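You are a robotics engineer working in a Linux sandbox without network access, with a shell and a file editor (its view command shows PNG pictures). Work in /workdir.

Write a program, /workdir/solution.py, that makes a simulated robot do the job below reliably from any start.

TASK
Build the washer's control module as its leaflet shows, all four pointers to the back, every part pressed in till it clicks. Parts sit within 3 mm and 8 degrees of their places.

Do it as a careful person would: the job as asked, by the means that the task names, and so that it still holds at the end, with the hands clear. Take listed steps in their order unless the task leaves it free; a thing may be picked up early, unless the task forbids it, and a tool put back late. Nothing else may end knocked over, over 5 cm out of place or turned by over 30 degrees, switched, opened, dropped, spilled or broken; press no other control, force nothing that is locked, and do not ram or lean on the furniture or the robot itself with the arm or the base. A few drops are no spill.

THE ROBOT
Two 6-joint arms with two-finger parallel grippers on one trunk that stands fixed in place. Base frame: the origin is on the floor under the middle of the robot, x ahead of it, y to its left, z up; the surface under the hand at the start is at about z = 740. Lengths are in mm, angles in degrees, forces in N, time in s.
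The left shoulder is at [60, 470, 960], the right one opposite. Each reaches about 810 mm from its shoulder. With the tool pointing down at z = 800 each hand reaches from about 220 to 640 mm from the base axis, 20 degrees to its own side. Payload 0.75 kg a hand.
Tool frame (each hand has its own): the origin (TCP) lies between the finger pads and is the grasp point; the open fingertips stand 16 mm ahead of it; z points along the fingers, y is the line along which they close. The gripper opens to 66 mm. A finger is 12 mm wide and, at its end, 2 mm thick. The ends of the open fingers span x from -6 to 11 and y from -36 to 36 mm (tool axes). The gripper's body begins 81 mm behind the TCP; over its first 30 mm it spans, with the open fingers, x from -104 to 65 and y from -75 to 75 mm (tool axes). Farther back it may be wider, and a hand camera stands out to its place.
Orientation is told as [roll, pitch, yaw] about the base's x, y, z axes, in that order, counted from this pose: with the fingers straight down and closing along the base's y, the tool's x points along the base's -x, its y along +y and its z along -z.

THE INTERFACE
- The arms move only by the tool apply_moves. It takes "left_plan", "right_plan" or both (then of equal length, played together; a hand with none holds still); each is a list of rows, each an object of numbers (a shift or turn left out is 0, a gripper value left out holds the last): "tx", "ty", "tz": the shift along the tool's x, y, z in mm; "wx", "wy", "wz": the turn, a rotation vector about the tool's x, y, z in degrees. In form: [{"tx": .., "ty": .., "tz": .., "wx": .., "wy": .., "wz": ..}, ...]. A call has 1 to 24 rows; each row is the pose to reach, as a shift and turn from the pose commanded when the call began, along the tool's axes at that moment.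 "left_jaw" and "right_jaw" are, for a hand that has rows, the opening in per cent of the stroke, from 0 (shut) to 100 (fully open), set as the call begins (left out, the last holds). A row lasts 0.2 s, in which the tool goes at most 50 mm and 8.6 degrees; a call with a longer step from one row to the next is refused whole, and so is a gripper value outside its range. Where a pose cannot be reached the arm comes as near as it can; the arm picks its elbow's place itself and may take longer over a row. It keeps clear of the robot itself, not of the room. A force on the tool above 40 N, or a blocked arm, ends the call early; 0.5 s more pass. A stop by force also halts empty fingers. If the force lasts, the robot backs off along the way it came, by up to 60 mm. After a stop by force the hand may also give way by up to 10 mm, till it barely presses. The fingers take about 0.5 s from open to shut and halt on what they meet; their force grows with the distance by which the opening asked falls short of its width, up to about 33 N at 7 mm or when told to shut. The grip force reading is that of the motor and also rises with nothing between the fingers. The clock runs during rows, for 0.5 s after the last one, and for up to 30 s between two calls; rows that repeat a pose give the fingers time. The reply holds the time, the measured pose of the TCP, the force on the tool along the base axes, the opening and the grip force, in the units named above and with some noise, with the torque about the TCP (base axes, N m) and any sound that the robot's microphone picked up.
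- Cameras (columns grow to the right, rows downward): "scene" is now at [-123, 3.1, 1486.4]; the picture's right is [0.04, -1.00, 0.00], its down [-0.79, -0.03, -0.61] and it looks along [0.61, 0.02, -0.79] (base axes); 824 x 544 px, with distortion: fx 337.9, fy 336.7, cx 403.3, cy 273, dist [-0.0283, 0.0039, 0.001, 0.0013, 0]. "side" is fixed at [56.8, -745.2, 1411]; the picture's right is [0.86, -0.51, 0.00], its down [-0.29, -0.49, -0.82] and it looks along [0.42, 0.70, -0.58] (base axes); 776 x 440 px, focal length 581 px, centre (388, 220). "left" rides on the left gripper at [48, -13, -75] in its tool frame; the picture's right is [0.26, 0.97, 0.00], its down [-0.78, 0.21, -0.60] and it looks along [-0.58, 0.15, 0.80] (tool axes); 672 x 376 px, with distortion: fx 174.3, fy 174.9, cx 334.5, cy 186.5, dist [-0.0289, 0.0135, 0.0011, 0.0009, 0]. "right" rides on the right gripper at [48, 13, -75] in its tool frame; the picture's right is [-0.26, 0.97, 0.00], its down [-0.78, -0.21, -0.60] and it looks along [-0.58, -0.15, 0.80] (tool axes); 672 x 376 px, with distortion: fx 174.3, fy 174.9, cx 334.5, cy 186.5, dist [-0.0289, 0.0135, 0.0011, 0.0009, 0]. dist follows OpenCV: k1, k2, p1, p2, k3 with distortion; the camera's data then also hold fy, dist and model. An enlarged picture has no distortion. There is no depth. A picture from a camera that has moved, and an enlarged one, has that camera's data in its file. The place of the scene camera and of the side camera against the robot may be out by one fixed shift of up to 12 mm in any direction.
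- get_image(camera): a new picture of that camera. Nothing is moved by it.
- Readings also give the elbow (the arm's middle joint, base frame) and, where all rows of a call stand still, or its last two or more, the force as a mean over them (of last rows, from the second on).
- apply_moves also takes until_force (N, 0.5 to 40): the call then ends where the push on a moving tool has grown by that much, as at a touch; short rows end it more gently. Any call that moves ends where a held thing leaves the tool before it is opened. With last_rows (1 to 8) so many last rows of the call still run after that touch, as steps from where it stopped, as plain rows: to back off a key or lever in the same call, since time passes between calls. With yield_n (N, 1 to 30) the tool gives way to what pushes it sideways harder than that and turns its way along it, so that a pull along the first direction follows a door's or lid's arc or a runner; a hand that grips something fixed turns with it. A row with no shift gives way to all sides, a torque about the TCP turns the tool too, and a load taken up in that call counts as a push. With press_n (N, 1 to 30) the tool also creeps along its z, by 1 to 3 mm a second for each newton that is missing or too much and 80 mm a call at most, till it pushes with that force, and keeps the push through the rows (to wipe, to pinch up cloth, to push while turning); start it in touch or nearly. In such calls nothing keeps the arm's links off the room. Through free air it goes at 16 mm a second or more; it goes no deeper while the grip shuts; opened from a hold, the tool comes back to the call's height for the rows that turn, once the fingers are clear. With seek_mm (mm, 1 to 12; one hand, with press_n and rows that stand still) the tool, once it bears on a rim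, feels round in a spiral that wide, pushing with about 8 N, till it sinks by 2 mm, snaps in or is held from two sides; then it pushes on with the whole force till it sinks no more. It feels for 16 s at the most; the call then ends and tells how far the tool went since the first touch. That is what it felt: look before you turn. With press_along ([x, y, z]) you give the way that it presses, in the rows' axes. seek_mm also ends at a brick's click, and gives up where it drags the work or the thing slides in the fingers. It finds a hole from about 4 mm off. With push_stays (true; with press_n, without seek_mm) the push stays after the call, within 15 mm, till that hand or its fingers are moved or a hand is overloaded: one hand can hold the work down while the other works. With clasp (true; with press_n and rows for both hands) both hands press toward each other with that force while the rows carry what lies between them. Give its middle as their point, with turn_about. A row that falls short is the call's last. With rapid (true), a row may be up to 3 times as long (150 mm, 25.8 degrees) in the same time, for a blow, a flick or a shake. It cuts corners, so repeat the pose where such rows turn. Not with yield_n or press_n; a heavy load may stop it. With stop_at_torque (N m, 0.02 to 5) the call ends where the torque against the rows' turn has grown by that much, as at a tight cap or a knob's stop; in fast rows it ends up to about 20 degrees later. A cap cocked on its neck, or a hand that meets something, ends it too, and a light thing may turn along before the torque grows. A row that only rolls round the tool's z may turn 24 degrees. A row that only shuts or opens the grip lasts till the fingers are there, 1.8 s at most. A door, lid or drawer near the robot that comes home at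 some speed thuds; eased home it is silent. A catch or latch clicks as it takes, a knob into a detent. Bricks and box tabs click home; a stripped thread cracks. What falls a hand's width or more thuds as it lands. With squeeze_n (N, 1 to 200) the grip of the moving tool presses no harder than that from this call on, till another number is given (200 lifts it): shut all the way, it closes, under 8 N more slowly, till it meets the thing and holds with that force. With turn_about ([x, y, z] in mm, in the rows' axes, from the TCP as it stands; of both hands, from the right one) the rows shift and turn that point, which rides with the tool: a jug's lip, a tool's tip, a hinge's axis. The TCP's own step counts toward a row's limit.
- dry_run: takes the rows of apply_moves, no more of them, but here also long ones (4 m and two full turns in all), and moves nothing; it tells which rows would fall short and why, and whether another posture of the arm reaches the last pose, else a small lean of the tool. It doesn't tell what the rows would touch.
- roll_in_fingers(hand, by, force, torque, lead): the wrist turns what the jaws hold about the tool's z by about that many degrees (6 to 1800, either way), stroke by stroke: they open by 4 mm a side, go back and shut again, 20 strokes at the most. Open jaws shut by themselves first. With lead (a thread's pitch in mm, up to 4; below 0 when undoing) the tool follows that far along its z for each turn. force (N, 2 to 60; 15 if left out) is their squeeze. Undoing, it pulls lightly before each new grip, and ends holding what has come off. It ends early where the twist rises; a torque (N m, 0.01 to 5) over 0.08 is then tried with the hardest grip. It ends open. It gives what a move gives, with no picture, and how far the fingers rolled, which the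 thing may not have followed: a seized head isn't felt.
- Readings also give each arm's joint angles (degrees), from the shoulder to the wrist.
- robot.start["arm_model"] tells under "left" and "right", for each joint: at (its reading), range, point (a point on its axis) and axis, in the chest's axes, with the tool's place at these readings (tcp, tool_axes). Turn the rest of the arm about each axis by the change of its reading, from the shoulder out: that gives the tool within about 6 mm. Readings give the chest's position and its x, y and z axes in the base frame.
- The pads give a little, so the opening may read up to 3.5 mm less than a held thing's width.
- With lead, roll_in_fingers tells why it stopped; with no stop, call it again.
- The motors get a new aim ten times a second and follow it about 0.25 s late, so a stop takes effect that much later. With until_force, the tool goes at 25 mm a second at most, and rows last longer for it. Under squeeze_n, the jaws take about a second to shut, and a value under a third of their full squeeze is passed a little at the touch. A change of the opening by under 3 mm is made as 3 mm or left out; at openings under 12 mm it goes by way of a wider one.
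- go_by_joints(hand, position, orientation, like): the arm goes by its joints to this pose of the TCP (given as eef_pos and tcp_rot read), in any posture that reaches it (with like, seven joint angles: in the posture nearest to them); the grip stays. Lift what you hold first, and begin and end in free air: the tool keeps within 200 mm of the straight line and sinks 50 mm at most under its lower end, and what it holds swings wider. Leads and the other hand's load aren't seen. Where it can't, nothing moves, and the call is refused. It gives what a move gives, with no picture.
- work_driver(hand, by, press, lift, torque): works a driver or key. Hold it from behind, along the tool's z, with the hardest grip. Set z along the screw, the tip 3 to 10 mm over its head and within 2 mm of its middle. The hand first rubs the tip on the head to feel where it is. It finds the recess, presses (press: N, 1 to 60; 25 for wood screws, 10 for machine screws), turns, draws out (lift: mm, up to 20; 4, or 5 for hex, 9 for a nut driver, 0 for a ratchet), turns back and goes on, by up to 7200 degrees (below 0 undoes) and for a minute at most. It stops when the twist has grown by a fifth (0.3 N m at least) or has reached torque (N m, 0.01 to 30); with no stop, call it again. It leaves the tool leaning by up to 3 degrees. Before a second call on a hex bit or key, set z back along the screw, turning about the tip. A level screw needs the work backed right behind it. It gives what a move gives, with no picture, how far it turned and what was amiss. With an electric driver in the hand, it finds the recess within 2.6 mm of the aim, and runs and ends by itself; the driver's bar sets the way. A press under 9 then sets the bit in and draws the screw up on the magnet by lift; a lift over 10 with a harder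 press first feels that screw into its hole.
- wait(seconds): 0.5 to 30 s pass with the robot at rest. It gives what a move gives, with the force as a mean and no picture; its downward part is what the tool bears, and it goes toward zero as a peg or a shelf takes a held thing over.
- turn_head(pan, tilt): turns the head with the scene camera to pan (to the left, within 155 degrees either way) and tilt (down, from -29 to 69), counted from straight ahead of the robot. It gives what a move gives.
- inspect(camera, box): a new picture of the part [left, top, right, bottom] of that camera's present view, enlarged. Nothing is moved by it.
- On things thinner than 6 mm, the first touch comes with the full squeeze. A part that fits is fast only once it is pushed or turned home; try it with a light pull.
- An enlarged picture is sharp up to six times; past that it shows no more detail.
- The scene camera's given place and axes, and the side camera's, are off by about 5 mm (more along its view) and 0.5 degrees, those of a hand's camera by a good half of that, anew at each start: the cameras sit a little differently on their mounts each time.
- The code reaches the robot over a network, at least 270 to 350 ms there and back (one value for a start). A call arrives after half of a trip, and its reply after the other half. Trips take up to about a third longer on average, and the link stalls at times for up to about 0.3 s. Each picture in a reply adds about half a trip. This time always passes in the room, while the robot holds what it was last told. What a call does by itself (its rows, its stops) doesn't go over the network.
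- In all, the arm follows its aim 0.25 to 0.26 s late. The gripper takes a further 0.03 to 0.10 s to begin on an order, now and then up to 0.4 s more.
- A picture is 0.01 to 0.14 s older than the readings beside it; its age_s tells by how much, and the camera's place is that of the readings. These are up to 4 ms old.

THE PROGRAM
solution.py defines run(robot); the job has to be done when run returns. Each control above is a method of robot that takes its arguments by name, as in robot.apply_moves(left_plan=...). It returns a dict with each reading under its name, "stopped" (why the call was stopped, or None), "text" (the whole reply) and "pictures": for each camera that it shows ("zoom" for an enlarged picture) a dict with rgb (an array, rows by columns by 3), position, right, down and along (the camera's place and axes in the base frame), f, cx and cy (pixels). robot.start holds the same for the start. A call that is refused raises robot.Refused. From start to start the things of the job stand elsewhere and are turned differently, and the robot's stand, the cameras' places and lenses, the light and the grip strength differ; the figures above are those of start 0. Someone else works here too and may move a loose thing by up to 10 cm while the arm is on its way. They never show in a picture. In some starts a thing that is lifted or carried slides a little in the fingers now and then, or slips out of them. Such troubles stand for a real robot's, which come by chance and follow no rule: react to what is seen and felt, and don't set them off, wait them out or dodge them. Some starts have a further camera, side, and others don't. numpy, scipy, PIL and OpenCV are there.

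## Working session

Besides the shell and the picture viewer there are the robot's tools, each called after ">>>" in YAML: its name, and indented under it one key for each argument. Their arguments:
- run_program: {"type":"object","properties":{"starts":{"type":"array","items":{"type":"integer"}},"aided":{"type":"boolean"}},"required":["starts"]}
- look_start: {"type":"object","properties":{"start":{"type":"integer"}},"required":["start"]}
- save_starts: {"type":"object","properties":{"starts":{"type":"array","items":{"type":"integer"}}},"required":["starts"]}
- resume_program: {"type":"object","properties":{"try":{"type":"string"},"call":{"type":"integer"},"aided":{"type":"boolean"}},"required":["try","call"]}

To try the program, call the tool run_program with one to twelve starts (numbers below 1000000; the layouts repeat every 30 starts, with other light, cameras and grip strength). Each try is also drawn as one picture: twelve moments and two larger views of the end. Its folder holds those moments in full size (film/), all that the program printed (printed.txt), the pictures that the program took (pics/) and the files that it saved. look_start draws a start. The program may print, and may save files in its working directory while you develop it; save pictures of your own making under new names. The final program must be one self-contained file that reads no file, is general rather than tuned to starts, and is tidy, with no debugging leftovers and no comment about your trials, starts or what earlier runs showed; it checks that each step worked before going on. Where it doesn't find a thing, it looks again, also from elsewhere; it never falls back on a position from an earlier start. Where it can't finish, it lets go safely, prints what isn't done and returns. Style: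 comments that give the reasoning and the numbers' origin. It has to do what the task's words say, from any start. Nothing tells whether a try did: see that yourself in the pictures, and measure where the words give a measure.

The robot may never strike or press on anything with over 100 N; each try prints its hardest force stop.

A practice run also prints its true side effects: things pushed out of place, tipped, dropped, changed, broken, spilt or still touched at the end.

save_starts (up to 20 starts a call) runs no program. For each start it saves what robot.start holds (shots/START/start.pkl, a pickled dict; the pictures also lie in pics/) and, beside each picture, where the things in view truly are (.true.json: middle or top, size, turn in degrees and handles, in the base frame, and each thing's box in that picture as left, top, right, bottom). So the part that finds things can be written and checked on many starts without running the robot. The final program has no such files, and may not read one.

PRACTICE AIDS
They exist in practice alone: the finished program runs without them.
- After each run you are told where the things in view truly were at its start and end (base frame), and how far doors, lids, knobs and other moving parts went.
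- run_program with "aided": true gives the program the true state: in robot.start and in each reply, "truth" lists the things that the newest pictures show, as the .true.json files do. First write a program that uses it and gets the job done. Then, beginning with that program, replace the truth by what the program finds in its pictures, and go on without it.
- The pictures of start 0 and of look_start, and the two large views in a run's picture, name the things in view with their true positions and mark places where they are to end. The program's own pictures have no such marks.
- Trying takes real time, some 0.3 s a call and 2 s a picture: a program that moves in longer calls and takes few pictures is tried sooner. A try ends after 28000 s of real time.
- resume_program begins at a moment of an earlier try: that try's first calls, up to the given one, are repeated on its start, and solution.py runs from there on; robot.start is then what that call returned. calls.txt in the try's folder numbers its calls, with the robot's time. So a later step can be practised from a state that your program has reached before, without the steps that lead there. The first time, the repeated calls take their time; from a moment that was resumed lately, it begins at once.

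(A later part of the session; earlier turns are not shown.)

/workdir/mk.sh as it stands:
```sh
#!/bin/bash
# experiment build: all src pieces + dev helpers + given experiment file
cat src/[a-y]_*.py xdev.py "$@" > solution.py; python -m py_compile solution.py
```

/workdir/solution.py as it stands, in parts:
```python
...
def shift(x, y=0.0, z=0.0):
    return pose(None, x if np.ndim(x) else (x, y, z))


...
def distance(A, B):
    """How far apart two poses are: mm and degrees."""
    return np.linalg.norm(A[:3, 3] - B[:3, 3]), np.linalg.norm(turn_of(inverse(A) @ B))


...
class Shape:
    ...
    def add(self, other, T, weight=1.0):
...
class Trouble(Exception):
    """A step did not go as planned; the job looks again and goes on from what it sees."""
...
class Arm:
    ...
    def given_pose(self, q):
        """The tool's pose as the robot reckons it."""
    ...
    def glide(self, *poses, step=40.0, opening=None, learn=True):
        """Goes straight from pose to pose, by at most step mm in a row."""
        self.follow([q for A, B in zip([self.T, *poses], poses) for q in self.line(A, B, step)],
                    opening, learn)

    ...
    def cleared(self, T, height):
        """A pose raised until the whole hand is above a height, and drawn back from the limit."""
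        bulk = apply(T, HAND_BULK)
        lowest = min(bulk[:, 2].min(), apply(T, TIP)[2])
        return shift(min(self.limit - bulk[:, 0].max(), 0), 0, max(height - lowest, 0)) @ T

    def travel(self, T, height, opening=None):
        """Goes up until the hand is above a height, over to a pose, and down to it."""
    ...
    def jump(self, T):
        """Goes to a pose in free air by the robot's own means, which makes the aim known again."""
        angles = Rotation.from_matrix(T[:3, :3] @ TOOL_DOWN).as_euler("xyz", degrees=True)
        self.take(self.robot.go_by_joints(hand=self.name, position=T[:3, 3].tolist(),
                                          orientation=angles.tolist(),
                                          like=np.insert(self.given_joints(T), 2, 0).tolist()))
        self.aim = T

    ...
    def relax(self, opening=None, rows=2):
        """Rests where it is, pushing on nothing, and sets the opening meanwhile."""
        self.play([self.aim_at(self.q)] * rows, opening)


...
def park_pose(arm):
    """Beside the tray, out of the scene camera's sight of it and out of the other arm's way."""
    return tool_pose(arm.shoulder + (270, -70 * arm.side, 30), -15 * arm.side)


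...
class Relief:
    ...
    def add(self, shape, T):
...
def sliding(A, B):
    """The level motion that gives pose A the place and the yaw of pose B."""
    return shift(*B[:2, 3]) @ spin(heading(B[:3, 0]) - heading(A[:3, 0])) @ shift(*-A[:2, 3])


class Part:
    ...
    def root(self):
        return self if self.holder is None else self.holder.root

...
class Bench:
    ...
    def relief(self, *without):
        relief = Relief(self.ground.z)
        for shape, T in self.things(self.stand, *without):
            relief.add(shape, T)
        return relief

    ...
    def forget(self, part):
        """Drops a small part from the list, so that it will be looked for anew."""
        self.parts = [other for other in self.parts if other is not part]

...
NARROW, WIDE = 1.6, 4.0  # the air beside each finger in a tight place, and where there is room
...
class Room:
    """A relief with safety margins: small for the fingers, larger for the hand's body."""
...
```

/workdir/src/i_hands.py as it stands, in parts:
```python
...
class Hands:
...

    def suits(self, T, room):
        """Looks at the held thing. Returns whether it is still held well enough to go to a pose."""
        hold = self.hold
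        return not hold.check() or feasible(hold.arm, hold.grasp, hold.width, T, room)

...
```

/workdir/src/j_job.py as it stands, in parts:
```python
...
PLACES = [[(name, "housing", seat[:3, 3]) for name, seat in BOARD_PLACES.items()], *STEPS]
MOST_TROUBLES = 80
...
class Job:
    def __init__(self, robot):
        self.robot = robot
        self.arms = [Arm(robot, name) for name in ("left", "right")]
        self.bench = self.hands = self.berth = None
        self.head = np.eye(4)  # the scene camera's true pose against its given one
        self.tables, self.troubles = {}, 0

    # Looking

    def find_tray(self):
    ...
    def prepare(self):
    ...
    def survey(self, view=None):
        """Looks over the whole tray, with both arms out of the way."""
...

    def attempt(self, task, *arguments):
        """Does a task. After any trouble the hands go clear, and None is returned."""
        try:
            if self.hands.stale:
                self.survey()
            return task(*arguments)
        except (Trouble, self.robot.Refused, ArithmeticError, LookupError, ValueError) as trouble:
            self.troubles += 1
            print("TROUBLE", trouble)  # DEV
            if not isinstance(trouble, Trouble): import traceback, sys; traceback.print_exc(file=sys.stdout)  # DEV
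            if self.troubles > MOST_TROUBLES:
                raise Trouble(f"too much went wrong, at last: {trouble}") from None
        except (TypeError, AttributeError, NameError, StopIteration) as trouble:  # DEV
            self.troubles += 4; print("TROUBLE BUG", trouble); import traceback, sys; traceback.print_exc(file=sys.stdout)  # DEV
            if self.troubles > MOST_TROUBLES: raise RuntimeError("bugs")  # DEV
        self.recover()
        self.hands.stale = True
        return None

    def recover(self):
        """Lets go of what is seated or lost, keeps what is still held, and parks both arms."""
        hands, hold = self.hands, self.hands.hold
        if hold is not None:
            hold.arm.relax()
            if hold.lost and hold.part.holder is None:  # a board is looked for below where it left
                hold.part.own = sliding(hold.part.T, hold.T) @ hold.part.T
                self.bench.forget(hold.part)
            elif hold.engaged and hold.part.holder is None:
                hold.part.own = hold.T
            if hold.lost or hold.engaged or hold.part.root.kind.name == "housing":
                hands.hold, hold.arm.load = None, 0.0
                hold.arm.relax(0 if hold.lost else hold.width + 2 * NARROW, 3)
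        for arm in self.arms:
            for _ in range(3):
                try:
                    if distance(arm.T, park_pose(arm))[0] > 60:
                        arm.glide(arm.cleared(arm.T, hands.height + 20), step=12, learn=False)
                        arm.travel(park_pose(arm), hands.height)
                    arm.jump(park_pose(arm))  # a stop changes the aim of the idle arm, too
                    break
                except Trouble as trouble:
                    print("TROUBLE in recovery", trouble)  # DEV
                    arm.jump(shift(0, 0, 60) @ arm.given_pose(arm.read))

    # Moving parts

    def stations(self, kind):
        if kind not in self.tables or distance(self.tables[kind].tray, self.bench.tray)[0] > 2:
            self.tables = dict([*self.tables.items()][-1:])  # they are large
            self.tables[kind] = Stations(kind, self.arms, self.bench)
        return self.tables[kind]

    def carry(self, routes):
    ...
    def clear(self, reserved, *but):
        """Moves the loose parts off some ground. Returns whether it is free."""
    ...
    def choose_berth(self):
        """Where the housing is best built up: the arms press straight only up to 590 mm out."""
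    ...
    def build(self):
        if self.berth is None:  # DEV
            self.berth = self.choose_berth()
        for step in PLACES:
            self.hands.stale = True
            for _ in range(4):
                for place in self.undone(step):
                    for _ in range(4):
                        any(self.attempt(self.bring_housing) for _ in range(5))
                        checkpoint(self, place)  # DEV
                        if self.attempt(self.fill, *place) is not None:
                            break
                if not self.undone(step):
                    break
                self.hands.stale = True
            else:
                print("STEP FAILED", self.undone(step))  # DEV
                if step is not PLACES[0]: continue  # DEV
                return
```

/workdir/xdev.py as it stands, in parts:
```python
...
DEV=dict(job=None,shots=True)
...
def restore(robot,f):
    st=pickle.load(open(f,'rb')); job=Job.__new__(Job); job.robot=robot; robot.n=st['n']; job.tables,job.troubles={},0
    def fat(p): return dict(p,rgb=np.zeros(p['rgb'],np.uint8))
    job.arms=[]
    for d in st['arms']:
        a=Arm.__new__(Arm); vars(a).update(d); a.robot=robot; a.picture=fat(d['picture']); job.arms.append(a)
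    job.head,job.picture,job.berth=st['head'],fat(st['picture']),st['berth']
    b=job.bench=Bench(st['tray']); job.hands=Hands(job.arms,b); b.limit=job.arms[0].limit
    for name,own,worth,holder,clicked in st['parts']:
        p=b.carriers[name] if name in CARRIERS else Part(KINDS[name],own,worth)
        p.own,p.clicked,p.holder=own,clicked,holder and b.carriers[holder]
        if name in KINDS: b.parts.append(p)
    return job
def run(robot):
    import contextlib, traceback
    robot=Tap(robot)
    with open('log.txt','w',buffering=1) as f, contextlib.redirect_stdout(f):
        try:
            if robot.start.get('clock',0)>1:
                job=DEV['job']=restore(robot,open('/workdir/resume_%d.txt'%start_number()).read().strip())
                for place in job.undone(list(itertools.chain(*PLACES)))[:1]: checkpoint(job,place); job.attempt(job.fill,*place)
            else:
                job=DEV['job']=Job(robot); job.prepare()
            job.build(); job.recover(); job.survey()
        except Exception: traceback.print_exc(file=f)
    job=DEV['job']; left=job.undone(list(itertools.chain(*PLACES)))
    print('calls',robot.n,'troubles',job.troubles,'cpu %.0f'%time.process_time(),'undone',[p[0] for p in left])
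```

```bash
cd /workdir && python - <<'EOF'
def sub(f,a,b):
    s=open(f).read(); assert s.count(a)==1,(f,a[:50],s.count(a)); open(f,'w').write(s.replace(a,b))
j='src/j_job.py'; h='src/i_hands.py'
s=open(j).read(); a=s.index('    def attempt(self, task'); b=s.index('    # Moving parts')
s=s[:a]+'''    def attempt(self, task, *arguments):
        """Does a task. After any trouble the hands go clear, and None is returned."""
        try:
            if self.hands.stale:
                self.survey()
            return task(*arguments)
        except self.mishaps as trouble:
            self.troubles += 1
            print("TROUBLE", trouble)  # DEV
            if not isinstance(trouble, Trouble): import traceback, sys; traceback.print_exc(file=sys.stdout)  # DEV
            if self.troubles > MOST_TROUBLES:
                raise Trouble(f"too much went wrong, at last: {trouble}") from None
        except (TypeError, AttributeError, NameError, StopIteration) as trouble:  # DEV
            self.troubles += 4; print("TROUBLE BUG", trouble); import traceback, sys; traceback.print_exc(file=sys.stdout)  # DEV
            if self.troubles > MOST_TROUBLES: raise RuntimeError("bugs")  # DEV
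        self.recover()
        self.hands.stale = True
        return None

    def recover(self):
        """Lets go of what is seated or lost, keeps what is still held, and parks both arms."""
        hands = self.hands
        for arm in self.arms:
            for failures in range(5):
                try:
                    if hands.hold is not None and hands.hold.arm is arm:
                        hands.abandon()
                    if failures % 2:  # the robot's own planner may find a way up where none is here
                        arm.jump(shift(0, 0, 60) @ arm.given_pose(arm.read))
                    if distance(arm.T, park_pose(arm))[0] > 60:
                        arm.glide(arm.cleared(arm.T, hands.height + 20), step=12, learn=False)
                        arm.travel(park_pose(arm), hands.height)
                    arm.jump(park_pose(arm))  # a stop changes the aim of the idle arm, too
                    break
                except self.mishaps:
                    print("TROUBLE in recovery", __import__("sys").exc_info()[1])  # DEV
                    continue

    def finish(self):
        """Lays down whatever is still held, and leaves both hands clear."""
        if self.hands is None:
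            return
        self.troubles = 0
        for _ in range(3):
            self.recover()
            if self.hands.hold is not None:
                self.attempt(self.put_away, Room(self.bench, self.bench.relief(self.hands.hold.part)))

'''+s[b:]
s=s.replace('''        self.tables, self.troubles = {}, 0
''','''        self.tables, self.troubles = {}, 0
        # A fit or a plan that finds nothing to work on ends in one of the arithmetical errors.
        self.mishaps = (Trouble, robot.Refused, ArithmeticError, LookupError, ValueError)
''')
s=s.replace('''        if self.berth is None:  # DEV
            self.berth = self.choose_berth()
''','''        """Takes the leaflet's steps in their order; each has to be complete before the next."""
        self.berth = self.choose_berth() if self.berth is None else self.berth
''')
s=s.replace('''                if step is not PLACES[0]: continue  # DEV
                return
''','''                if step is not PLACES[0]: continue  # DEV
                return


def run(robot):
    job = Job(robot)
    try:
        job.prepare()
        job.build()
    except job.mishaps as trouble:
        print(f"Stopped: {trouble}.")
    job.finish()
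    places = list(itertools.chain(*PLACES))
    undone = places if job.bench is None else job.undone(places)
    if undone:
        print("Not clicked into place: " + ", ".join(name for name, _, _ in undone) + ".")
    else:
        print(f"The module is built: all {len(places)} parts were heard to click in.")
''')
open(j,'w').write(s)
sub(h,'''    def suits(self, T, room):''','''    def abandon(self):
        """After trouble: lets go of a thing that has slipped out, or would lift the module along."""
        hold, part = self.hold, self.hold.part
        hold.arm.relax()
        if hold.lost and part.holder is None:  # a board is looked for below where it left
            part.own = sliding(part.T, hold.T) @ part.T
            self.bench.forget(part)
        elif hold.engaged and part.holder is None:
            part.own = hold.T
        if hold.lost or hold.engaged or part.root.kind.name == "housing":
            hold.arm.load = 0.0
            hold.arm.relax(0 if hold.lost else hold.width + 2 * NARROW, 3)
            self.hold = None

    def suits(self, T, room):''')
s=open('xdev.py').read()
s=s.replace("job.tables,job.troubles={},0","job.tables,job.troubles={},0; job.mishaps=(Trouble, robot.Refused, ArithmeticError, LookupError, ValueError)")
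s=s.replace("job.build(); job.recover(); job.survey()","job.build(); job.finish(); job.survey()")
open('xdev.py','w').write(s)
EOF
cat > src/a_doc.py <<'EOF'
"""Builds the washer's control module with two light arms whose readings are some millimetres out.

1. The scene camera finds the tray, the housing, the boards and the loose parts. Each hand's camera
   is then shown the tray from several sides, which tells what that arm's readings are out by.
2. The housing is slid to where the arms can press straight down on all of it.
3. In the leaflet's order, each part is looked at from close by, gripped, looked at again in the
   fingers, and felt into its socket. Where no one grasp suits both how it lies and its socket, it
   is set down on the way and taken anew. If the grip cannot push it home, the fingertips do.
4. A part counts as done once it is heard to click. After any trouble the hands go clear, the tray
   is looked over again, and the work goes on from what is seen.
"""

EOF
cat > final.py <<'EOF'
"""final build: src without the DEV lines -> solution.py"""
import glob,sys,py_compile,re
out=''.join(open(f).read() for f in sorted(glob.glob('src/[a-y]_*.py')))
out='\n'.join(l for l in out.split('\n') if not l.rstrip().endswith('# DEV'))
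out=re.sub(r'\n{4,}','\n\n\n',out)
out=re.sub(r'([^\n#])\n+(# -{20})',lambda m:m.group(0) if m.string[m.string.rfind('\n',0,m.start()+1)+1]=='#' else m.group(1)+('\n\n' if 'import' in m.string[m.start()-40:m.start()] else '\n\n\n')+m.group(2),out)
dest=sys.argv[1] if len(sys.argv)>1 else 'solution.py'
open(dest,'w').write(out.rstrip()+'\n'); py_compile.compile(dest,doraise=True)
print(len(out.split('\n')),'lines; long:',[i+1 for i,l in enumerate(out.split('\n')) if len(l)>104])
EOF
python final.py tmp/final.py && ./mk.sh && python - <<'EOF'
import ast,builtins
src=open('/workdir/tmp/final.py').read(); t=ast.parse(src)
defined=set(dir(builtins))
for n in ast.walk(t):
    if isinstance(n,(ast.FunctionDef,ast.ClassDef)): defined.add(n.name)
    elif isinstance(n,ast.Name) and isinstance(n.ctx,ast.Store): defined.add(n.id)
    elif isinstance(n,ast.arg): defined.add(n.arg)
    elif isinstance(n,ast.alias): defined.add((n.asname or n.name).split('.')[0])
    elif isinstance(n,ast.ExceptHandler) and n.name: defined.add(n.name)
print({n.id for n in ast.walk(t) if isinstance(n,ast.Name) and n.id not in defined})
EOF
```

```text
2914 lines; long: [671, 1173, 1400, 1470, 1775]
set()
```

```bash
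cd /workdir && rm -rf src_031 && cp -r src src_031
```

```text
(no output)
```

>>> run_program:
  starts: [30,31,33,35,36,37,38,40,41,43]
  aided: true

```text
start 30: the program ran to its end; ended at 2242 s after 1029 calls; force stops 0; side effects: none; picture: runs/031_start30/film.png
truly, at the start (base frame, mm): nylon clip middle [368.0, -74.0, 758.0], turned 99.0 degrees; nylon clip middle [350.0, -167.0, 758.0], turned -19.0 degrees; main circuit board middle [556.0, 200.0, 773.0], turned -90.0 degrees; knob circuit board middle [556.0, -260.0, 772.0], turned -90.0 degrees; black relay middle [639.0, 232.0, 750.0], turned -58.0 degrees; blue relay middle [504.0, 265.0, 759.0], turned 170.0 degrees; blue relay middle [490.0, 90.0, 759.0], turned -159.0 degrees; black relay middle [435.0, 116.0, 759.0], turned -97.0 degrees; jumper plug middle [340.0, 235.0, 757.0], turned -84.0 degrees; plug-in fuse middle [372.0, 289.0, 756.0], turned -90.0 degrees; cycle dial middle [429.0, -364.0, 760.0], turned -112.0 degrees; option knob middle [375.0, -219.0, 760.0], turned -175.0 degrees; option knob middle [387.0, -32.0, 760.0], turned -58.0 degrees; option knob middle [352.0, -261.0, 760.0], turned 57.0 degrees; display module middle [335.0, 53.0, 761.0], turned -4.0 degrees; green key middle [634.0, -160.0, 748.0], turned -82.0 degrees
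truly, at the end (base frame, mm): nylon clip middle [440.0, -80.0, 773.0], turned -89.0 degrees; nylon clip middle [436.0, 44.0, 773.0], turned -90.0 degrees; main circuit board middle [475.0, -17.0, 777.0], turned -88.0 degrees; knob circuit board middle [401.0, -19.0, 776.0], turned -88.0 degrees; black relay middle [480.0, 41.0, 784.0], turned 91.0 degrees; blue relay middle [480.0, 13.0, 783.0], turned 92.0 degrees; blue relay middle [482.0, -47.0, 784.0], turned 94.0 degrees; black relay middle [483.0, -75.0, 783.0], turned -87.0 degrees; jumper plug middle [458.0, 60.0, 781.0], turned 92.0 degrees; plug-in fuse middle [492.0, -95.0, 782.0], turned 92.0 degrees; cycle dial middle [402.0, 37.0, 783.0], turned -90.0 degrees; option knob middle [417.0, -91.0, 783.0], turned -86.0 degrees; option knob middle [416.0, -63.0, 783.0], turned -88.0 degrees; option knob middle [415.0, -35.0, 783.0], turned -89.0 degrees; display module middle [403.0, -3.0, 781.0], turned 92.0 degrees; green key middle [388.0, -36.0, 779.0], turned -88.0 degrees
calls 1029 troubles 0 cpu 237 undone []

start 31: the program ran to its end; ended at 2641 s after 1254 calls; force stops 0; side effects: none; picture: runs/031_start31/film.png
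truly, at the start (base frame, mm): nylon clip middle [415.0, 32.0, 758.0], turned 15.0 degrees; nylon clip middle [579.0, -147.0, 758.0], turned 138.0 degrees; main circuit board middle [656.0, 300.0, 773.0], turned -90.0 degrees; knob circuit board middle [656.0, -160.0, 772.0], turned -90.0 degrees; black relay middle [437.0, 120.0, 759.0], turned -160.0 degrees; blue relay middle [529.0, 460.0, 748.0], turned 168.0 degrees; blue relay middle [586.0, 331.0, 759.0], turned -124.0 degrees; black relay middle [516.0, 299.0, 759.0], turned -159.0 degrees; jumper plug middle [499.0, 32.0, 757.0], turned -114.0 degrees; plug-in fuse middle [492.0, 368.0, 756.0], turned 13.0 degrees; cycle dial middle [441.0, -254.0, 760.0], turned -134.0 degrees; option knob middle [498.0, 99.0, 760.0], turned 88.0 degrees; option knob middle [502.0, 173.0, 760.0], turned -143.0 degrees; option knob middle [531.0, -71.0, 760.0], turned -179.0 degrees; display module middle [458.0, 176.0, 761.0], turned 171.0 degrees; green key middle [458.0, -193.0, 757.0], turned -115.0 degrees
truly, at the end (base frame, mm): nylon clip middle [482.0, 175.0, 773.0], turned 90.0 degrees; nylon clip middle [479.0, 51.0, 772.0], turned -93.0 degrees; main circuit board middle [517.0, 113.0, 777.0], turned -91.0 degrees; knob circuit board middle [443.0, 114.0, 776.0], turned -91.0 degrees; black relay middle [524.0, 170.0, 784.0], turned -91.0 degrees; blue relay middle [523.0, 142.0, 784.0], turned 88.0 degrees; blue relay middle [522.0, 82.0, 784.0], turned 89.0 degrees; black relay middle [521.0, 54.0, 784.0], turned 89.0 degrees; jumper plug middle [505.0, 191.0, 781.0], turned 90.0 degrees; plug-in fuse middle [530.0, 34.0, 782.0], turned 87.0 degrees; cycle dial middle [447.0, 170.0, 783.0], turned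 -92.0 degrees; option knob middle [456.0, 98.0, 783.0], turned -91.0 degrees; option knob middle [455.0, 70.0, 783.0], turned -90.0 degrees; option knob middle [455.0, 42.0, 783.0], turned -92.0 degrees; display module middle [445.0, 130.0, 780.0], turned 89.0 degrees; green key middle [429.0, 98.0, 778.0], turned 88.0 degrees
calls 1254 troubles 0 cpu 253 undone []

start 33: the program ran to its end; ended at 2680 s after 1051 calls; force stops 5, the hardest at 43 N; side effects: module relay is still touched; picture: runs/031_start33/film.png
truly, at the start (base frame, mm): nylon clip middle [307.0, 176.0, 758.0], turned 177.0 degrees; nylon clip middle [354.0, 36.0, 758.0], turned 36.0 degrees; main circuit board middle [556.0, 400.0, 773.0], turned -90.0 degrees; knob circuit board middle [556.0, -60.0, 772.0], turned -90.0 degrees; black relay middle [312.0, 18.0, 759.0], turned -6.0 degrees; blue relay middle [321.0, 250.0, 759.0], turned -21.0 degrees; blue relay middle [314.0, 375.0, 759.0], turned 68.0 degrees; black relay middle [636.0, 417.0, 750.0], turned -91.0 degrees; jumper plug middle [354.0, 77.0, 757.0], turned -94.0 degrees; plug-in fuse middle [406.0, 429.0, 765.0], turned 100.0 degrees; cycle dial middle [312.0, 105.0, 760.0], turned 84.0 degrees; option knob middle [359.0, 305.0, 760.0], turned 105.0 degrees; option knob middle [308.0, -92.0, 760.0], turned 88.0 degrees; option knob middle [385.0, 131.0, 760.0], turned -165.0 degrees; display module middle [420.0, 258.0, 761.0], turned 31.0 degrees; green key middle [348.0, -165.0, 757.0], turned -71.0 degrees
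truly, at the end (base frame, mm): nylon clip middle [468.0, 284.0, 783.0], turned -137.0 degrees; nylon clip middle [556.0, 369.0, 810.0], turned -141.0 degrees; main circuit board middle [538.0, 300.0, 798.0], turned -136.0 degrees; knob circuit board middle [485.0, 352.0, 803.0], turned -136.0 degrees; black relay middle [360.0, 487.0, 759.0], turned 44.0 degrees; blue relay middle [562.0, 315.0, 811.0], turned 44.0 degrees; blue relay middle [520.0, 274.0, 798.0], turned 43.0 degrees; black relay middle [582.0, 335.0, 823.0], turned 43.0 degrees; jumper plug middle [354.0, 77.0, 757.0], turned -91.0 degrees; plug-in fuse middle [407.0, 429.0, 765.0], turned 100.0 degrees; cycle dial middle [313.0, 105.0, 760.0], turned 83.0 degrees; option knob middle [373.0, 433.0, 760.0], turned -58.0 degrees; option knob middle [309.0, -92.0, 760.0], turned 88.0 degrees; option knob middle [364.0, 452.0, 760.0], turned -170.0 degrees; display module middle [365.0, -56.0, 761.0], turned 89.0 degrees; green key middle [348.0, -165.0, 757.0], turned -71.0 degrees
calls 1051 troubles 36 cpu 906 undone ['black relay', 'black relay', 'jumper', 'fuse', 'green key', 'yellow key', 'blue key', 'display', 'knob', 'knob', 'knob', 'dial']

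start 35: the program ran to its end; ended at 2640 s after 1218 calls; force stops 0; side effects: none; picture: runs/031_start35/film.png
truly, at the start (base frame, mm): nylon clip middle [488.0, 63.0, 758.0], turned -56.0 degrees; nylon clip middle [589.0, -137.0, 758.0], turned -3.0 degrees; main circuit board middle [656.0, 350.0, 773.0], turned -90.0 degrees; knob circuit board middle [656.0, -110.0, 772.0], turned -90.0 degrees; black relay middle [439.0, 13.0, 759.0], turned 30.0 degrees; blue relay middle [591.0, 278.0, 759.0], turned 31.0 degrees; blue relay middle [413.0, 339.0, 759.0], turned -60.0 degrees; black relay middle [587.0, 364.0, 759.0], turned -113.0 degrees; jumper plug middle [516.0, 120.0, 757.0], turned -45.0 degrees; plug-in fuse middle [452.0, 378.0, 756.0], turned 48.0 degrees; cycle dial middle [429.0, -111.0, 760.0], turned 159.0 degrees; option knob middle [413.0, 126.0, 760.0], turned 60.0 degrees; option knob middle [470.0, -41.0, 760.0], turned -105.0 degrees; option knob middle [465.0, 108.0, 760.0], turned -152.0 degrees; display module middle [426.0, 417.0, 761.0], turned 179.0 degrees; green key middle [424.0, -164.0, 757.0], turned 147.0 degrees
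truly, at the end (base frame, mm): nylon clip middle [475.0, 168.0, 772.0], turned 91.0 degrees; nylon clip middle [474.0, 44.0, 772.0], turned -92.0 degrees; main circuit board middle [512.0, 106.0, 777.0], turned -90.0 degrees; knob circuit board middle [438.0, 106.0, 776.0], turned -90.0 degrees; black relay middle [517.0, 164.0, 784.0], turned 89.0 degrees; blue relay middle [517.0, 76.0, 784.0], turned 89.0 degrees; blue relay middle [517.0, 136.0, 784.0], turned 89.0 degrees; black relay middle [517.0, 48.0, 784.0], turned 89.0 degrees; jumper plug middle [498.0, 184.0, 781.0], turned 90.0 degrees; plug-in fuse middle [525.0, 27.0, 782.0], turned 90.0 degrees; cycle dial middle [440.0, 162.0, 783.0], turned -91.0 degrees; option knob middle [450.0, 34.0, 783.0], turned -89.0 degrees; option knob middle [451.0, 90.0, 783.0], turned -93.0 degrees; option knob middle [451.0, 62.0, 783.0], turned -90.0 degrees; display module middle [440.0, 122.0, 780.0], turned 89.0 degrees; green key middle [424.0, 90.0, 779.0], turned 90.0 degrees
calls 1218 troubles 0 cpu 247 undone []

start 36: the program ran to its end; ended at 2167 s after 983 calls; force stops 0; side effects: none; picture: runs/031_start36/film.png
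truly, at the start (base frame, mm): nylon clip middle [374.0, 64.0, 758.0], turned 92.0 degrees; nylon clip middle [660.0, -128.0, 747.0], turned -61.0 degrees; main circuit board middle [556.0, 300.0, 773.0], turned -90.0 degrees; knob circuit board middle [556.0, -160.0, 772.0], turned -90.0 degrees; black relay middle [619.0, 137.0, 759.0], turned -112.0 degrees; blue relay middle [363.0, 196.0, 759.0], turned -166.0 degrees; blue relay middle [342.0, 380.0, 759.0], turned 85.0 degrees; black relay middle [319.0, 342.0, 759.0], turned -87.0 degrees; jumper plug middle [427.0, 274.0, 757.0], turned 69.0 degrees; plug-in fuse middle [375.0, 371.0, 756.0], turned -31.0 degrees; cycle dial middle [349.0, -235.0, 760.0], turned -105.0 degrees; option knob middle [359.0, 16.0, 760.0], turned -27.0 degrees; option knob middle [345.0, -101.0, 760.0], turned 97.0 degrees; option knob middle [362.0, -42.0, 760.0], turned 62.0 degrees; display module middle [412.0, 176.0, 761.0], turned 0.0 degrees; green key middle [614.0, -199.0, 757.0], turned -159.0 degrees
truly, at the end (base frame, mm): nylon clip middle [471.0, 174.0, 772.0], turned 91.0 degrees; nylon clip middle [471.0, 50.0, 772.0], turned 87.0 degrees; main circuit board middle [508.0, 111.0, 777.0], turned -90.0 degrees; knob circuit board middle [434.0, 112.0, 776.0], turned -90.0 degrees; black relay middle [514.0, 169.0, 783.0], turned 89.0 degrees; blue relay middle [513.0, 81.0, 784.0], turned 88.0 degrees; blue relay middle [513.0, 141.0, 784.0], turned 90.0 degrees; black relay middle [513.0, 53.0, 784.0], turned 89.0 degrees; jumper plug middle [494.0, 189.0, 781.0], turned 88.0 degrees; plug-in fuse middle [521.0, 33.0, 782.0], turned 88.0 degrees; cycle dial middle [436.0, 168.0, 783.0], turned -88.0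 degrees; option knob middle [447.0, 96.0, 783.0], turned -92.0 degrees; option knob middle [447.0, 40.0, 783.0], turned -89.0 degrees; option knob middle [447.0, 68.0, 783.0], turned -90.0 degrees; display module middle [436.0, 128.0, 780.0], turned -90.0 degrees; green key middle [420.0, 96.0, 778.0], turned 90.0 degrees
calls 983 troubles 0 cpu 234 undone []

start 37: the program ran to its end; ended at 2378 s after 1122 calls; force stops 0; side effects: none; picture: runs/031_start37/film.png
truly, at the start (base frame, mm): nylon clip middle [410.0, -160.0, 758.0], turned -45.0 degrees; nylon clip middle [364.0, -276.0, 758.0], turned 105.0 degrees; main circuit board middle [606.0, 200.0, 773.0], turned -90.0 degrees; knob circuit board middle [606.0, -260.0, 772.0], turned -90.0 degrees; black relay middle [359.0, 133.0, 759.0], turned 66.0 degrees; blue relay middle [441.0, -5.0, 759.0], turned 56.0 degrees; blue relay middle [533.0, 108.0, 759.0], turned 76.0 degrees; black relay middle [377.0, 165.0, 759.0], turned 9.0 degrees; jumper plug middle [364.0, 213.0, 757.0], turned -40.0 degrees; plug-in fuse middle [443.0, -162.0, 756.0], turned 143.0 degrees; cycle dial middle [498.0, -236.0, 760.0], turned -165.0 degrees; option knob middle [449.0, -104.0, 760.0], turned 80.0 degrees; option knob middle [392.0, -8.0, 760.0], turned -8.0 degrees; option knob middle [394.0, -233.0, 760.0], turned -160.0 degrees; display module middle [685.0, 165.0, 754.0], turned 110.0 degrees; green key middle [395.0, -55.0, 757.0], turned -45.0 degrees
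truly, at the end (base frame, mm): nylon clip middle [431.0, -100.0, 772.0], turned -90.0 degrees; nylon clip middle [430.0, 24.0, 772.0], turned -92.0 degrees; main circuit board middle [468.0, -38.0, 777.0], turned -90.0 degrees; knob circuit board middle [394.0, -38.0, 776.0], turned -90.0 degrees; black relay middle [474.0, -96.0, 783.0], turned 92.0 degrees; blue relay middle [473.0, -8.0, 783.0], turned 90.0 degrees; blue relay middle [474.0, -68.0, 783.0], turned 92.0 degrees; black relay middle [472.0, 20.0, 784.0], turned 90.0 degrees; jumper plug middle [453.0, 40.0, 781.0], turned 90.0 degrees; plug-in fuse middle [482.0, -115.0, 782.0], turned -89.0 degrees; cycle dial middle [396.0, 18.0, 783.0], turned -90.0 degrees; option knob middle [407.0, -54.0, 783.0], turned -90.0 degrees; option knob middle [407.0, -82.0, 783.0], turned -90.0 degrees; option knob middle [407.0, -110.0, 783.0], turned -89.0 degrees; display module middle [396.0, -22.0, 781.0], turned 90.0 degrees; green key middle [380.0, -54.0, 778.0], turned 91.0 degrees
calls 1122 troubles 0 cpu 282 undone []

start 38: the program ran to its end; ended at 2095 s after 996 calls; force stops 0; side effects: none; picture: runs/031_start38/film.png
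truly, at the start (base frame, mm): nylon clip middle [353.0, 99.0, 758.0], turned 14.0 degrees; nylon clip middle [342.0, -5.0, 758.0], turned -156.0 degrees; main circuit board middle [556.0, 300.0, 773.0], turned -90.0 degrees; knob circuit board middle [556.0, -160.0, 772.0], turned -90.0 degrees; black relay middle [413.0, 414.0, 759.0], turned 60.0 degrees; blue relay middle [355.0, 395.0, 759.0], turned 64.0 degrees; blue relay middle [416.0, 351.0, 759.0], turned 50.0 degrees; black relay middle [463.0, 304.0, 759.0], turned -91.0 degrees; jumper plug middle [357.0, 340.0, 757.0], turned -20.0 degrees; plug-in fuse middle [412.0, 18.0, 756.0], turned 73.0 degrees; cycle dial middle [363.0, -110.0, 760.0], turned 88.0 degrees; option knob middle [322.0, -244.0, 760.0], turned 70.0 degrees; option knob middle [369.0, -248.0, 760.0], turned 172.0 degrees; option knob middle [496.0, -93.0, 760.0], turned 99.0 degrees; display module middle [613.0, 380.0, 761.0], turned -6.0 degrees; green key middle [427.0, -209.0, 757.0], turned -76.0 degrees
truly, at the end (base frame, mm): nylon clip middle [451.0, 42.0, 772.0], turned -90.0 degrees; nylon clip middle [448.0, 166.0, 773.0], turned 93.0 degrees; main circuit board middle [487.0, 105.0, 777.0], turned -88.0 degrees; knob circuit board middle [413.0, 103.0, 776.0], turned -89.0 degrees; black relay middle [491.0, 163.0, 783.0], turned 91.0 degrees; blue relay middle [492.0, 135.0, 784.0], turned 91.0 degrees; blue relay middle [494.0, 75.0, 783.0], turned 91.0 degrees; black relay middle [494.0, 48.0, 784.0], turned 91.0 degrees; jumper plug middle [470.0, 183.0, 781.0], turned 91.0 degrees; plug-in fuse middle [503.0, 28.0, 782.0], turned 91.0 degrees; cycle dial middle [413.0, 159.0, 783.0], turned -89.0 degrees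; option knob middle [427.0, 60.0, 783.0], turned -88.0 degrees; option knob middle [426.0, 88.0, 783.0], turned -89.0 degrees; option knob middle [428.0, 32.0, 783.0], turned -89.0 degrees; display module middle [414.0, 120.0, 780.0], turned -88.0 degrees; green key middle [399.0, 87.0, 778.0], turned 91.0 degrees
calls 996 troubles 0 cpu 261 undone []

start 40: the program ran to its end; ended at 2343 s after 1109 calls; force stops 0; side effects: none; picture: runs/031_start40/film.png
truly, at the start (base frame, mm): nylon clip middle [395.0, -116.0, 758.0], turned 97.0 degrees; nylon clip middle [464.0, -402.0, 758.0], turned -110.0 degrees; main circuit board middle [556.0, 150.0, 773.0], turned -90.0 degrees; knob circuit board middle [556.0, -310.0, 772.0], turned -90.0 degrees; black relay middle [337.0, 18.0, 759.0], turned 12.0 degrees; blue relay middle [423.0, 119.0, 761.0], turned 86.0 degrees; blue relay middle [372.0, -34.0, 759.0], turned -170.0 degrees; black relay middle [437.0, 207.0, 759.0], turned -80.0 degrees; jumper plug middle [405.0, -213.0, 757.0], turned 88.0 degrees; plug-in fuse middle [426.0, 37.0, 756.0], turned 104.0 degrees; cycle dial middle [343.0, -174.0, 760.0], turned -81.0 degrees; option knob middle [319.0, -19.0, 760.0], turned -90.0 degrees; option knob middle [313.0, -333.0, 760.0], turned 107.0 degrees; option knob middle [328.0, -380.0, 760.0], turned 99.0 degrees; display module middle [654.0, 88.0, 754.0], turned 41.0 degrees; green key middle [360.0, -285.0, 757.0], turned 43.0 degrees
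truly, at the end (base frame, mm): nylon clip middle [434.0, 11.0, 772.0], turned -90.0 degrees; nylon clip middle [437.0, -113.0, 772.0], turned -90.0 degrees; main circuit board middle [472.0, -50.0, 777.0], turned -89.0 degrees; knob circuit board middle [398.0, -52.0, 776.0], turned -89.0 degrees; black relay middle [480.0, -108.0, 784.0], turned 93.0 degrees; blue relay middle [479.0, -80.0, 784.0], turned 92.0 degrees; blue relay middle [478.0, -20.0, 784.0], turned 93.0 degrees; black relay middle [476.0, 8.0, 784.0], turned 91.0 degrees; jumper plug middle [456.0, 27.0, 780.0], turned 92.0 degrees; plug-in fuse middle [488.0, -128.0, 781.0], turned 90.0 degrees; cycle dial middle [399.0, 4.0, 783.0], turned -89.0 degrees; option knob middle [412.0, -96.0, 783.0], turned -89.0 degrees; option knob middle [412.0, -68.0, 783.0], turned -88.0 degrees; option knob middle [413.0, -124.0, 783.0], turned -89.0 degrees; display module middle [400.0, -36.0, 780.0], turned -87.0 degrees; green key middle [384.0, -68.0, 778.0], turned 92.0 degrees
calls 1109 troubles 0 cpu 237 undone []

start 41: the program ran to its end; ended at 2228 s after 1014 calls; force stops 0; side effects: none; picture: runs/031_start41/film.png
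truly, at the start (base frame, mm): nylon clip middle [327.0, -307.0, 758.0], turned 90.0 degrees; nylon clip middle [499.0, -162.0, 758.0], turned -45.0 degrees; main circuit board middle [556.0, 250.0, 773.0], turned -90.0 degrees; knob circuit board middle [556.0, -210.0, 772.0], turned -90.0 degrees; black relay middle [506.0, 291.0, 759.0], turned -43.0 degrees; blue relay middle [622.0, 308.0, 759.0], turned -102.0 degrees; blue relay middle [418.0, 59.0, 759.0], turned -1.0 degrees; black relay middle [344.0, 315.0, 759.0], turned -11.0 degrees; jumper plug middle [414.0, 352.0, 757.0], turned -94.0 degrees; plug-in fuse middle [308.0, 310.0, 756.0], turned 88.0 degrees; cycle dial middle [315.0, -240.0, 760.0], turned 86.0 degrees; option knob middle [363.0, -204.0, 760.0], turned 101.0 degrees; option knob middle [611.0, -254.0, 760.0], turned -73.0 degrees; option knob middle [323.0, -125.0, 760.0], turned 162.0 degrees; display module middle [307.0, 194.0, 761.0], turned -112.0 degrees; green key middle [328.0, 135.0, 757.0], turned -58.0 degrees
truly, at the end (base frame, mm): nylon clip middle [406.0, -68.0, 773.0], turned -91.0 degrees; nylon clip middle [405.0, 56.0, 772.0], turned -90.0 degrees; main circuit board middle [442.0, -6.0, 777.0], turned -90.0 degrees; knob circuit board middle [368.0, -6.0, 776.0], turned -90.0 degrees; black relay middle [448.0, 52.0, 784.0], turned 90.0 degrees; blue relay middle [448.0, -36.0, 784.0], turned 90.0 degrees; blue relay middle [448.0, 24.0, 784.0], turned 91.0 degrees; black relay middle [448.0, -64.0, 784.0], turned 90.0 degrees; jumper plug middle [428.0, 72.0, 781.0], turned 89.0 degrees; plug-in fuse middle [456.0, -83.0, 781.0], turned 90.0 degrees; cycle dial middle [370.0, 50.0, 783.0], turned -89.0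 degrees; option knob middle [381.0, -22.0, 783.0], turned -91.0 degrees; option knob middle [381.0, -78.0, 783.0], turned -90.0 degrees; option knob middle [381.0, -50.0, 783.0], turned -90.0 degrees; display module middle [370.0, 10.0, 780.0], turned 90.0 degrees; green key middle [354.0, -22.0, 778.0], turned 90.0 degrees
calls 1014 troubles 0 cpu 209 undone []

start 43: the program ran to its end; ended at 2501 s after 1177 calls; force stops 0; side effects: none; picture: runs/031_start43/film.png
truly, at the start (base frame, mm): nylon clip middle [640.0, -82.0, 751.0], turned 0.0 degrees; nylon clip middle [385.0, -12.0, 758.0], turned -52.0 degrees; main circuit board middle [556.0, 300.0, 773.0], turned -90.0 degrees; knob circuit board middle [556.0, -160.0, 772.0], turned -90.0 degrees; black relay middle [332.0, 408.0, 759.0], turned -44.0 degrees; blue relay middle [306.0, 280.0, 759.0], turned 14.0 degrees; blue relay middle [355.0, 197.0, 759.0], turned -173.0 degrees; black relay middle [379.0, 85.0, 759.0], turned -88.0 degrees; jumper plug middle [457.0, -78.0, 757.0], turned -41.0 degrees; plug-in fuse middle [353.0, 291.0, 756.0], turned -144.0 degrees; cycle dial middle [327.0, -218.0, 760.0], turned 164.0 degrees; option knob middle [632.0, 216.0, 749.0], turned -40.0 degrees; option knob middle [329.0, 158.0, 760.0], turned 73.0 degrees; option knob middle [455.0, -148.0, 760.0], turned -81.0 degrees; display module middle [435.0, 385.0, 761.0], turned -144.0 degrees; green key middle [396.0, 165.0, 757.0], turned -175.0 degrees
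truly, at the end (base frame, mm): nylon clip middle [447.0, 50.0, 772.0], turned 85.0 degrees; nylon clip middle [452.0, 173.0, 772.0], turned 88.0 degrees; main circuit board middle [486.0, 110.0, 777.0], turned -92.0 degrees; knob circuit board middle [413.0, 113.0, 776.0], turned -92.0 degrees; black relay middle [490.0, 52.0, 784.0], turned 87.0 degrees; blue relay middle [491.0, 80.0, 784.0], turned 87.0 degrees; blue relay middle [493.0, 140.0, 784.0], turned 89.0 degrees; black relay middle [494.0, 168.0, 784.0], turned 87.0 degrees; jumper plug middle [475.0, 189.0, 781.0], turned 88.0 degrees; plug-in fuse middle [498.0, 32.0, 782.0], turned 87.0 degrees; cycle dial middle [417.0, 169.0, 783.0], turned -92.0 degrees; option knob middle [423.0, 40.0, 783.0], turned -91.0 degrees; option knob middle [424.0, 68.0, 783.0], turned -91.0 degrees; option knob middle [425.0, 96.0, 783.0], turned -92.0 degrees; display module middle [415.0, 128.0, 780.0], turned -92.0 degrees; green key middle [398.0, 97.0, 779.0], turned 89.0 degrees
calls 1177 troubles 0 cpu 252 undone []
```

```bash
cd /workdir && grep -n "PLACE\|PLAN\|TROUBLE\|NO WAY\|FAILED\|FETCH\|DRAG\|SLID\|pressed\|punched\|forgets\|holder rose" runs/031_start33/log.txt | cut -c1-170 | sed -n 1,90p
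```

```text
40:  PLAN[66 215s] pick display left 9.3 at [-100.   88.   15.] lean 7>8 close X tip [-0.  -3.   6.5] -> mat [-157. -225.    8.]
54:  PLAN[75 260s] held display left 8.7 at [-100.   88.   15.] lean 8>7 close X tip [-0.1 -3.2  6.8] -> mat [-157. -225.    8.]
61:  PLAN[83 278s] pick knob left 8.3 at [-135.  -39.   10.] lean 0>0 close Y tip [0.  0.  9.2] -> mat [-157.  270.    0.]
77:  PLAN[95 305s] held knob left 8.1 at [-136.  -38.   12.] lean 7>3 close Y tip [-1.2 -0.2  7.7] -> mat [-157.  270.    0.]
84:  DRAG housing left 3.0 70.47509618985407 0.053504629550789655
113:PLACE[128 360s cpu 135 real 676] main board (37.0, 0.0, 15.7)
114:  PLAN[128 360s] pick main board left 0.0 at [ 36. 230.  23.] lean 5>5 close Y tip [ 0.  0. 11.] -> housing [-23. -35.  16.]
131:  PLAN[139 383s] held main board left 0.0 at [ 36. 230.  23.] lean 5>5 close Y tip [-0.1 -0.2 11. ] -> housing [-23. -35.  16.]
151:    pressed True [-0.77  1.25 -0.48  0.53  0.67  0.25]
157:PLACE[159 418s cpu 138 real 753] knob board (-37.0, 0.0, 15.7)
158:  PLAN[159 418s] pick knob board right 3.6 at [  36. -230.   17.] lean 35>35 close X tip [-14.  -16.    4.8] -> housing [-98. -34.  16.]
174:  PLAN[170 441s] held knob board right 0.7 at [  36. -230.   17.] lean 35>35 close X tip [-14.  -15.7   5.4] -> housing [-98. -34.  16.]
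191:    pressed True [-1.26 -2.42  0.22 -0.07  0.05  0.06]
204:PLACE[196 480s cpu 142 real 863] clip (0.0, 62.0, 16.1)
205:  PLAN[196 480s] pick clip left 2.5 at [-210. -359.   35.] lean 43>30 close X tip [ 0.  0. 10.] -> housing [-64.  25.  16.]
209:TROUBLE a clip is not where it was
218:PLACE[210 512s cpu 183 real 938] clip (0.0, 62.0, 16.1)
219:  PLAN[210 512s] pick clip left 12.9 at [-163. -132.    7.] lean 20>20 close X tip [ 0.  0. 10.] -> mat [ -5. 217.   7.]
231:  PLAN[219 562s] pick clip left 12.8 at [-161. -131.   10.] lean 16>20 close X tip [ 0.  0. 10.] -> mat [ -5. 217.   7.]
247:  PLAN[230 585s] held clip left 11.7 at [-163. -132.    7.] lean 20>21 close X tip [-0.  -0.1 10.8] -> mat [ -5. 217.   7.]
254:  PLAN[238 603s] pick clip left 4.5 at [ -4. 226.   7.] lean 50>45 close X tip [ 0.  0. 12.] -> housing [-64.  25.  16.]
272:  PLAN[251 627s] held clip left 1.4 at [ -4. 226.   7.] lean 49>45 close X tip [ 0.1  1.2 12.5] -> housing [-64.  25.  16.]
289:    pressed True [ 0.8   0.83  0.87  0.   -0.29 -0.88]
295:PLACE[269 661s cpu 196 real 1101] clip (0.0, -62.0, 16.1)
296:  PLAN[269 661s] pick clip left 13.1 at [-217.    6.    7.] lean 20>20 close X tip [ 0.  0. 10.] -> mat [-149. -180.    7.]
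313:  PLAN[281 687s] held clip left 11.8 at [-219.    6.    7.] lean 25>20 close X tip [-0.1 -0.5 10.6] -> mat [-149. -180.    7.]
320:  PLAN[289 704s] pick clip right 3.1 at [-157. -180.    7.] lean 50>45 close X tip [ 0.  0. 10.] -> housing [ -61. -100.   16.]
335:  PLAN[302 732s] held clip right 0.9 at [-156. -180.    6.] lean 52>44 close X tip [-0.   0.5 10.6] -> housing [ -61. -100.   16.]
358:    pressed True [ 0.17  1.    0.04 -0.91 -0.86 -1.31]
369:PLACE[334 784s cpu 204 real 1285] blue relay (6.0, 30.0, 10.5)
370:  PLAN[334 784s] pick blue relay left 3.4 at [-200.   76.    8.] lean 45>45 close Y tip [ 0.  0. 13.] -> main board [-20.  -7.  26.]
385:  PLAN[344 808s] held blue relay left 2.3 at [-200.   77.    7.] lean 46>45 close Y tip [-0.1 -0.3 12.8] -> main board [-20.  -7.  26.]
405:    pressed True [ 0.51 -0.48 -0.04 -1.32  0.56 -0.51]
411:PLACE[366 854s cpu 208 real 1402] blue relay (6.0, -30.0, 10.5)
412:  PLAN[366 854s] pick blue relay left 4.5 at [-202.  203.    8.] lean 37>52 close Y tip [ 0.  0. 13.] -> main board [-20. -67.  26.]
428:  PLAN[378 880s] held blue relay left 2.9 at [-202.  203.    7.] lean 37>53 close Y tip [ 0.5  0.  14.3] -> main board [-20. -67.  26.]
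447:    pressed True [-0.66  0.61  0.35 -1.6   0.57 -0.58]
453:PLACE[398 917s cpu 213 real 1520] black relay (6.0, 58.0, 10.5)
454:  PLAN[398 917s] pick black relay left 3.9 at [107. 244.   7.] lean 30>30 close Y tip [ 3. -0. 13.] -> main board [-21.  20.  26.]
470:  PLAN[409 946s] held black relay left 2.0 at [110. 245.   4.] lean 31>29 close Y tip [ 3.7  0.1 12.4] -> main board [-21.  20.  26.]
509:      holder rose 2.7 of 2.9
511:    pressed False [ 4.81 -2.39  6.98 -1.18 -2.76 -0.63]
519:TROUBLE the black relay does not stand in its seat as it should
526:  PLAN[460 1032s] pick black relay left 9.1 at [-24.  30.  36.] lean 1>0 close X tip [ 0.  0. 10.] -> mat [ -5. 235.  10.]
543:  PLAN[471 1062s] held black relay left 8.8 at [-27.  30.  38.] lean 4>1 close X tip [ 0.1 -0.6  9.7] -> mat [-12. 218.  10.]
544:TROUBLE the left arm was stopped: stopped in row 15 (left hand): the held thing left the tool; the commanded pose is now the measured one
550:forgets knob 0.050078278595253586 1.0
551:forgets blue key -0.6325651885804522 0.9772727272727273
556:PLACE[485 1083s cpu 265 real 1850] black relay (6.0, 58.0, 10.5)
557:  PLAN[485 1083s] pick black relay left 0.7 at [-59. 153.  27.] lean 24>30 close X tip [ 0.  0. 10.] -> main board [-27.  30.  26.]
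561:TROUBLE a black relay is not where it was
571:PLACE[497 1129s cpu 287 real 1904] black relay (6.0, 58.0, 10.5)
572:  PLAN[497 1129s] pick black relay left 3.6 at [-68. 148.  38.] lean 48>8 close Y tip [ 0.  0. 16.] -> main board [-27.  30.  26.]
576:TROUBLE a black relay is not where it was
586:PLACE[509 1165s cpu 307 real 1949] black relay (6.0, 58.0, 10.5)
587:  PLAN[509 1165s] pick black relay left 4.4 at [-67. 148.  38.] lean 29>30 close Y tip [ 3. -0. 13.] -> main board [-27.  30.  26.]
591:TROUBLE a black relay is not where it was
601:PLACE[521 1200s cpu 329 real 1998] black relay (6.0, -58.0, 10.5)
602:  PLAN[521 1200s] pick black relay left 4.7 at [-67. 148.  38.] lean 19>53 close Y tip [ 3.  0. 13.] -> main board [-19. -86.  26.]
606:TROUBLE a black relay is not where it was
616:PLACE[533 1236s cpu 349 real 2045] black relay (6.0, -58.0, 10.5)
617:  PLAN[533 1236s] pick black relay left 4.4 at [-67. 148.  38.] lean 21>45 close Y tip [ 3.  0. 13.] -> main board [-19. -86.  26.]
621:  PLAN[536 1264s] pick black relay left 3.7 at [-63. 147.  35.] lean 44>15 close Y tip [ 0.  0. 16.] -> main board [-19. -86.  26.]
625:TROUBLE a black relay is not where it was
635:PLACE[549 1288s cpu 371 real 2103] black relay (6.0, -58.0, 10.5)
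636:  PLAN[549 1288s] pick black relay left 8.0 at [-67. 148.  38.] lean 49>8 close Y tip [ 0.  0. 13.] -> main board [-19. -86.  26.]
640:TROUBLE a black relay is not where it was
650:PLACE[561 1322s cpu 391 real 2149] black relay (6.0, -58.0, 10.5)
651:  PLAN[561 1322s] pick black relay left 3.7 at [-67. 148.  38.] lean 25>38 close Y tip [ 3.  0. 13.] -> main board [-19. -86.  26.]
655:  PLAN[564 1351s] pick black relay left 0.7 at [-62. 148.  37.] lean 27>30 close X tip [ 0.  0. 10.] -> main board [-19. -86.  26.]
659:TROUBLE a black relay is not where it was
669:PLACE[581 1391s cpu 414 real 2215] black relay (6.0, 58.0, 10.5)
670:  PLAN[581 1391s] pick black relay left 6.3 at [-67. 148.  38.] lean 20>53 close Y tip [ 3.  0. 16.] -> main board [-27.  30.  26.]
674:TROUBLE a black relay is not where it was
684:PLACE[595 1433s cpu 435 real 2266] black relay (6.0, 58.0, 10.5)
685:  PLAN[595 1433s] pick black relay left 8.5 at [-67. 148.  38.] lean 22>45 close Y tip [ 3.  0. 13.] -> main board [-27.  30.  26.]
689:  PLAN[598 1462s] pick black relay left 3.7 at [-63. 147.  35.] lean 44>15 close Y tip [ 0.  0. 16.] -> main board [-27.  30.  26.]
693:TROUBLE a black relay is not where it was
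703:PLACE[613 1498s cpu 459 real 2335] black relay (6.0, 58.0, 10.5)
704:  PLAN[613 1498s] pick black relay left 8.4 at [-68. 148.  38.] lean 29>30 close Y tip [ 3.  0. 13.] -> main board [-27.  30.  26.]
708:TROUBLE a black relay is not where it was
718:PLACE[625 1535s cpu 484 real 2392] black relay (6.0, 58.0, 10.5)
719:  PLAN[625 1535s] pick black relay left 9.1 at [-67. 148.  38.] lean 19>53 close Y tip [ 3.  0. 13.] -> main board [-27.  30.  26.]
723:TROUBLE a black relay is not where it was
733:PLACE[637 1574s cpu 507 real 2446] black relay (6.0, -58.0, 10.5)
734:  PLAN[637 1574s] pick black relay left 11.7 at [-68. 148.  38.] lean 48>8 close Y tip [ 0.  0. 16.] -> main board [-19. -86.  26.]
738:TROUBLE a black relay is not where it was
748:PLACE[649 1612s cpu 532 real 2502] black relay (6.0, -58.0, 10.5)
749:  PLAN[649 1612s] pick black relay left 12.4 at [-68. 148.  38.] lean 29>30 close Y tip [ 3.  0. 13.] -> main board [-19. -86.  26.]
753:TROUBLE a black relay is not where it was
```

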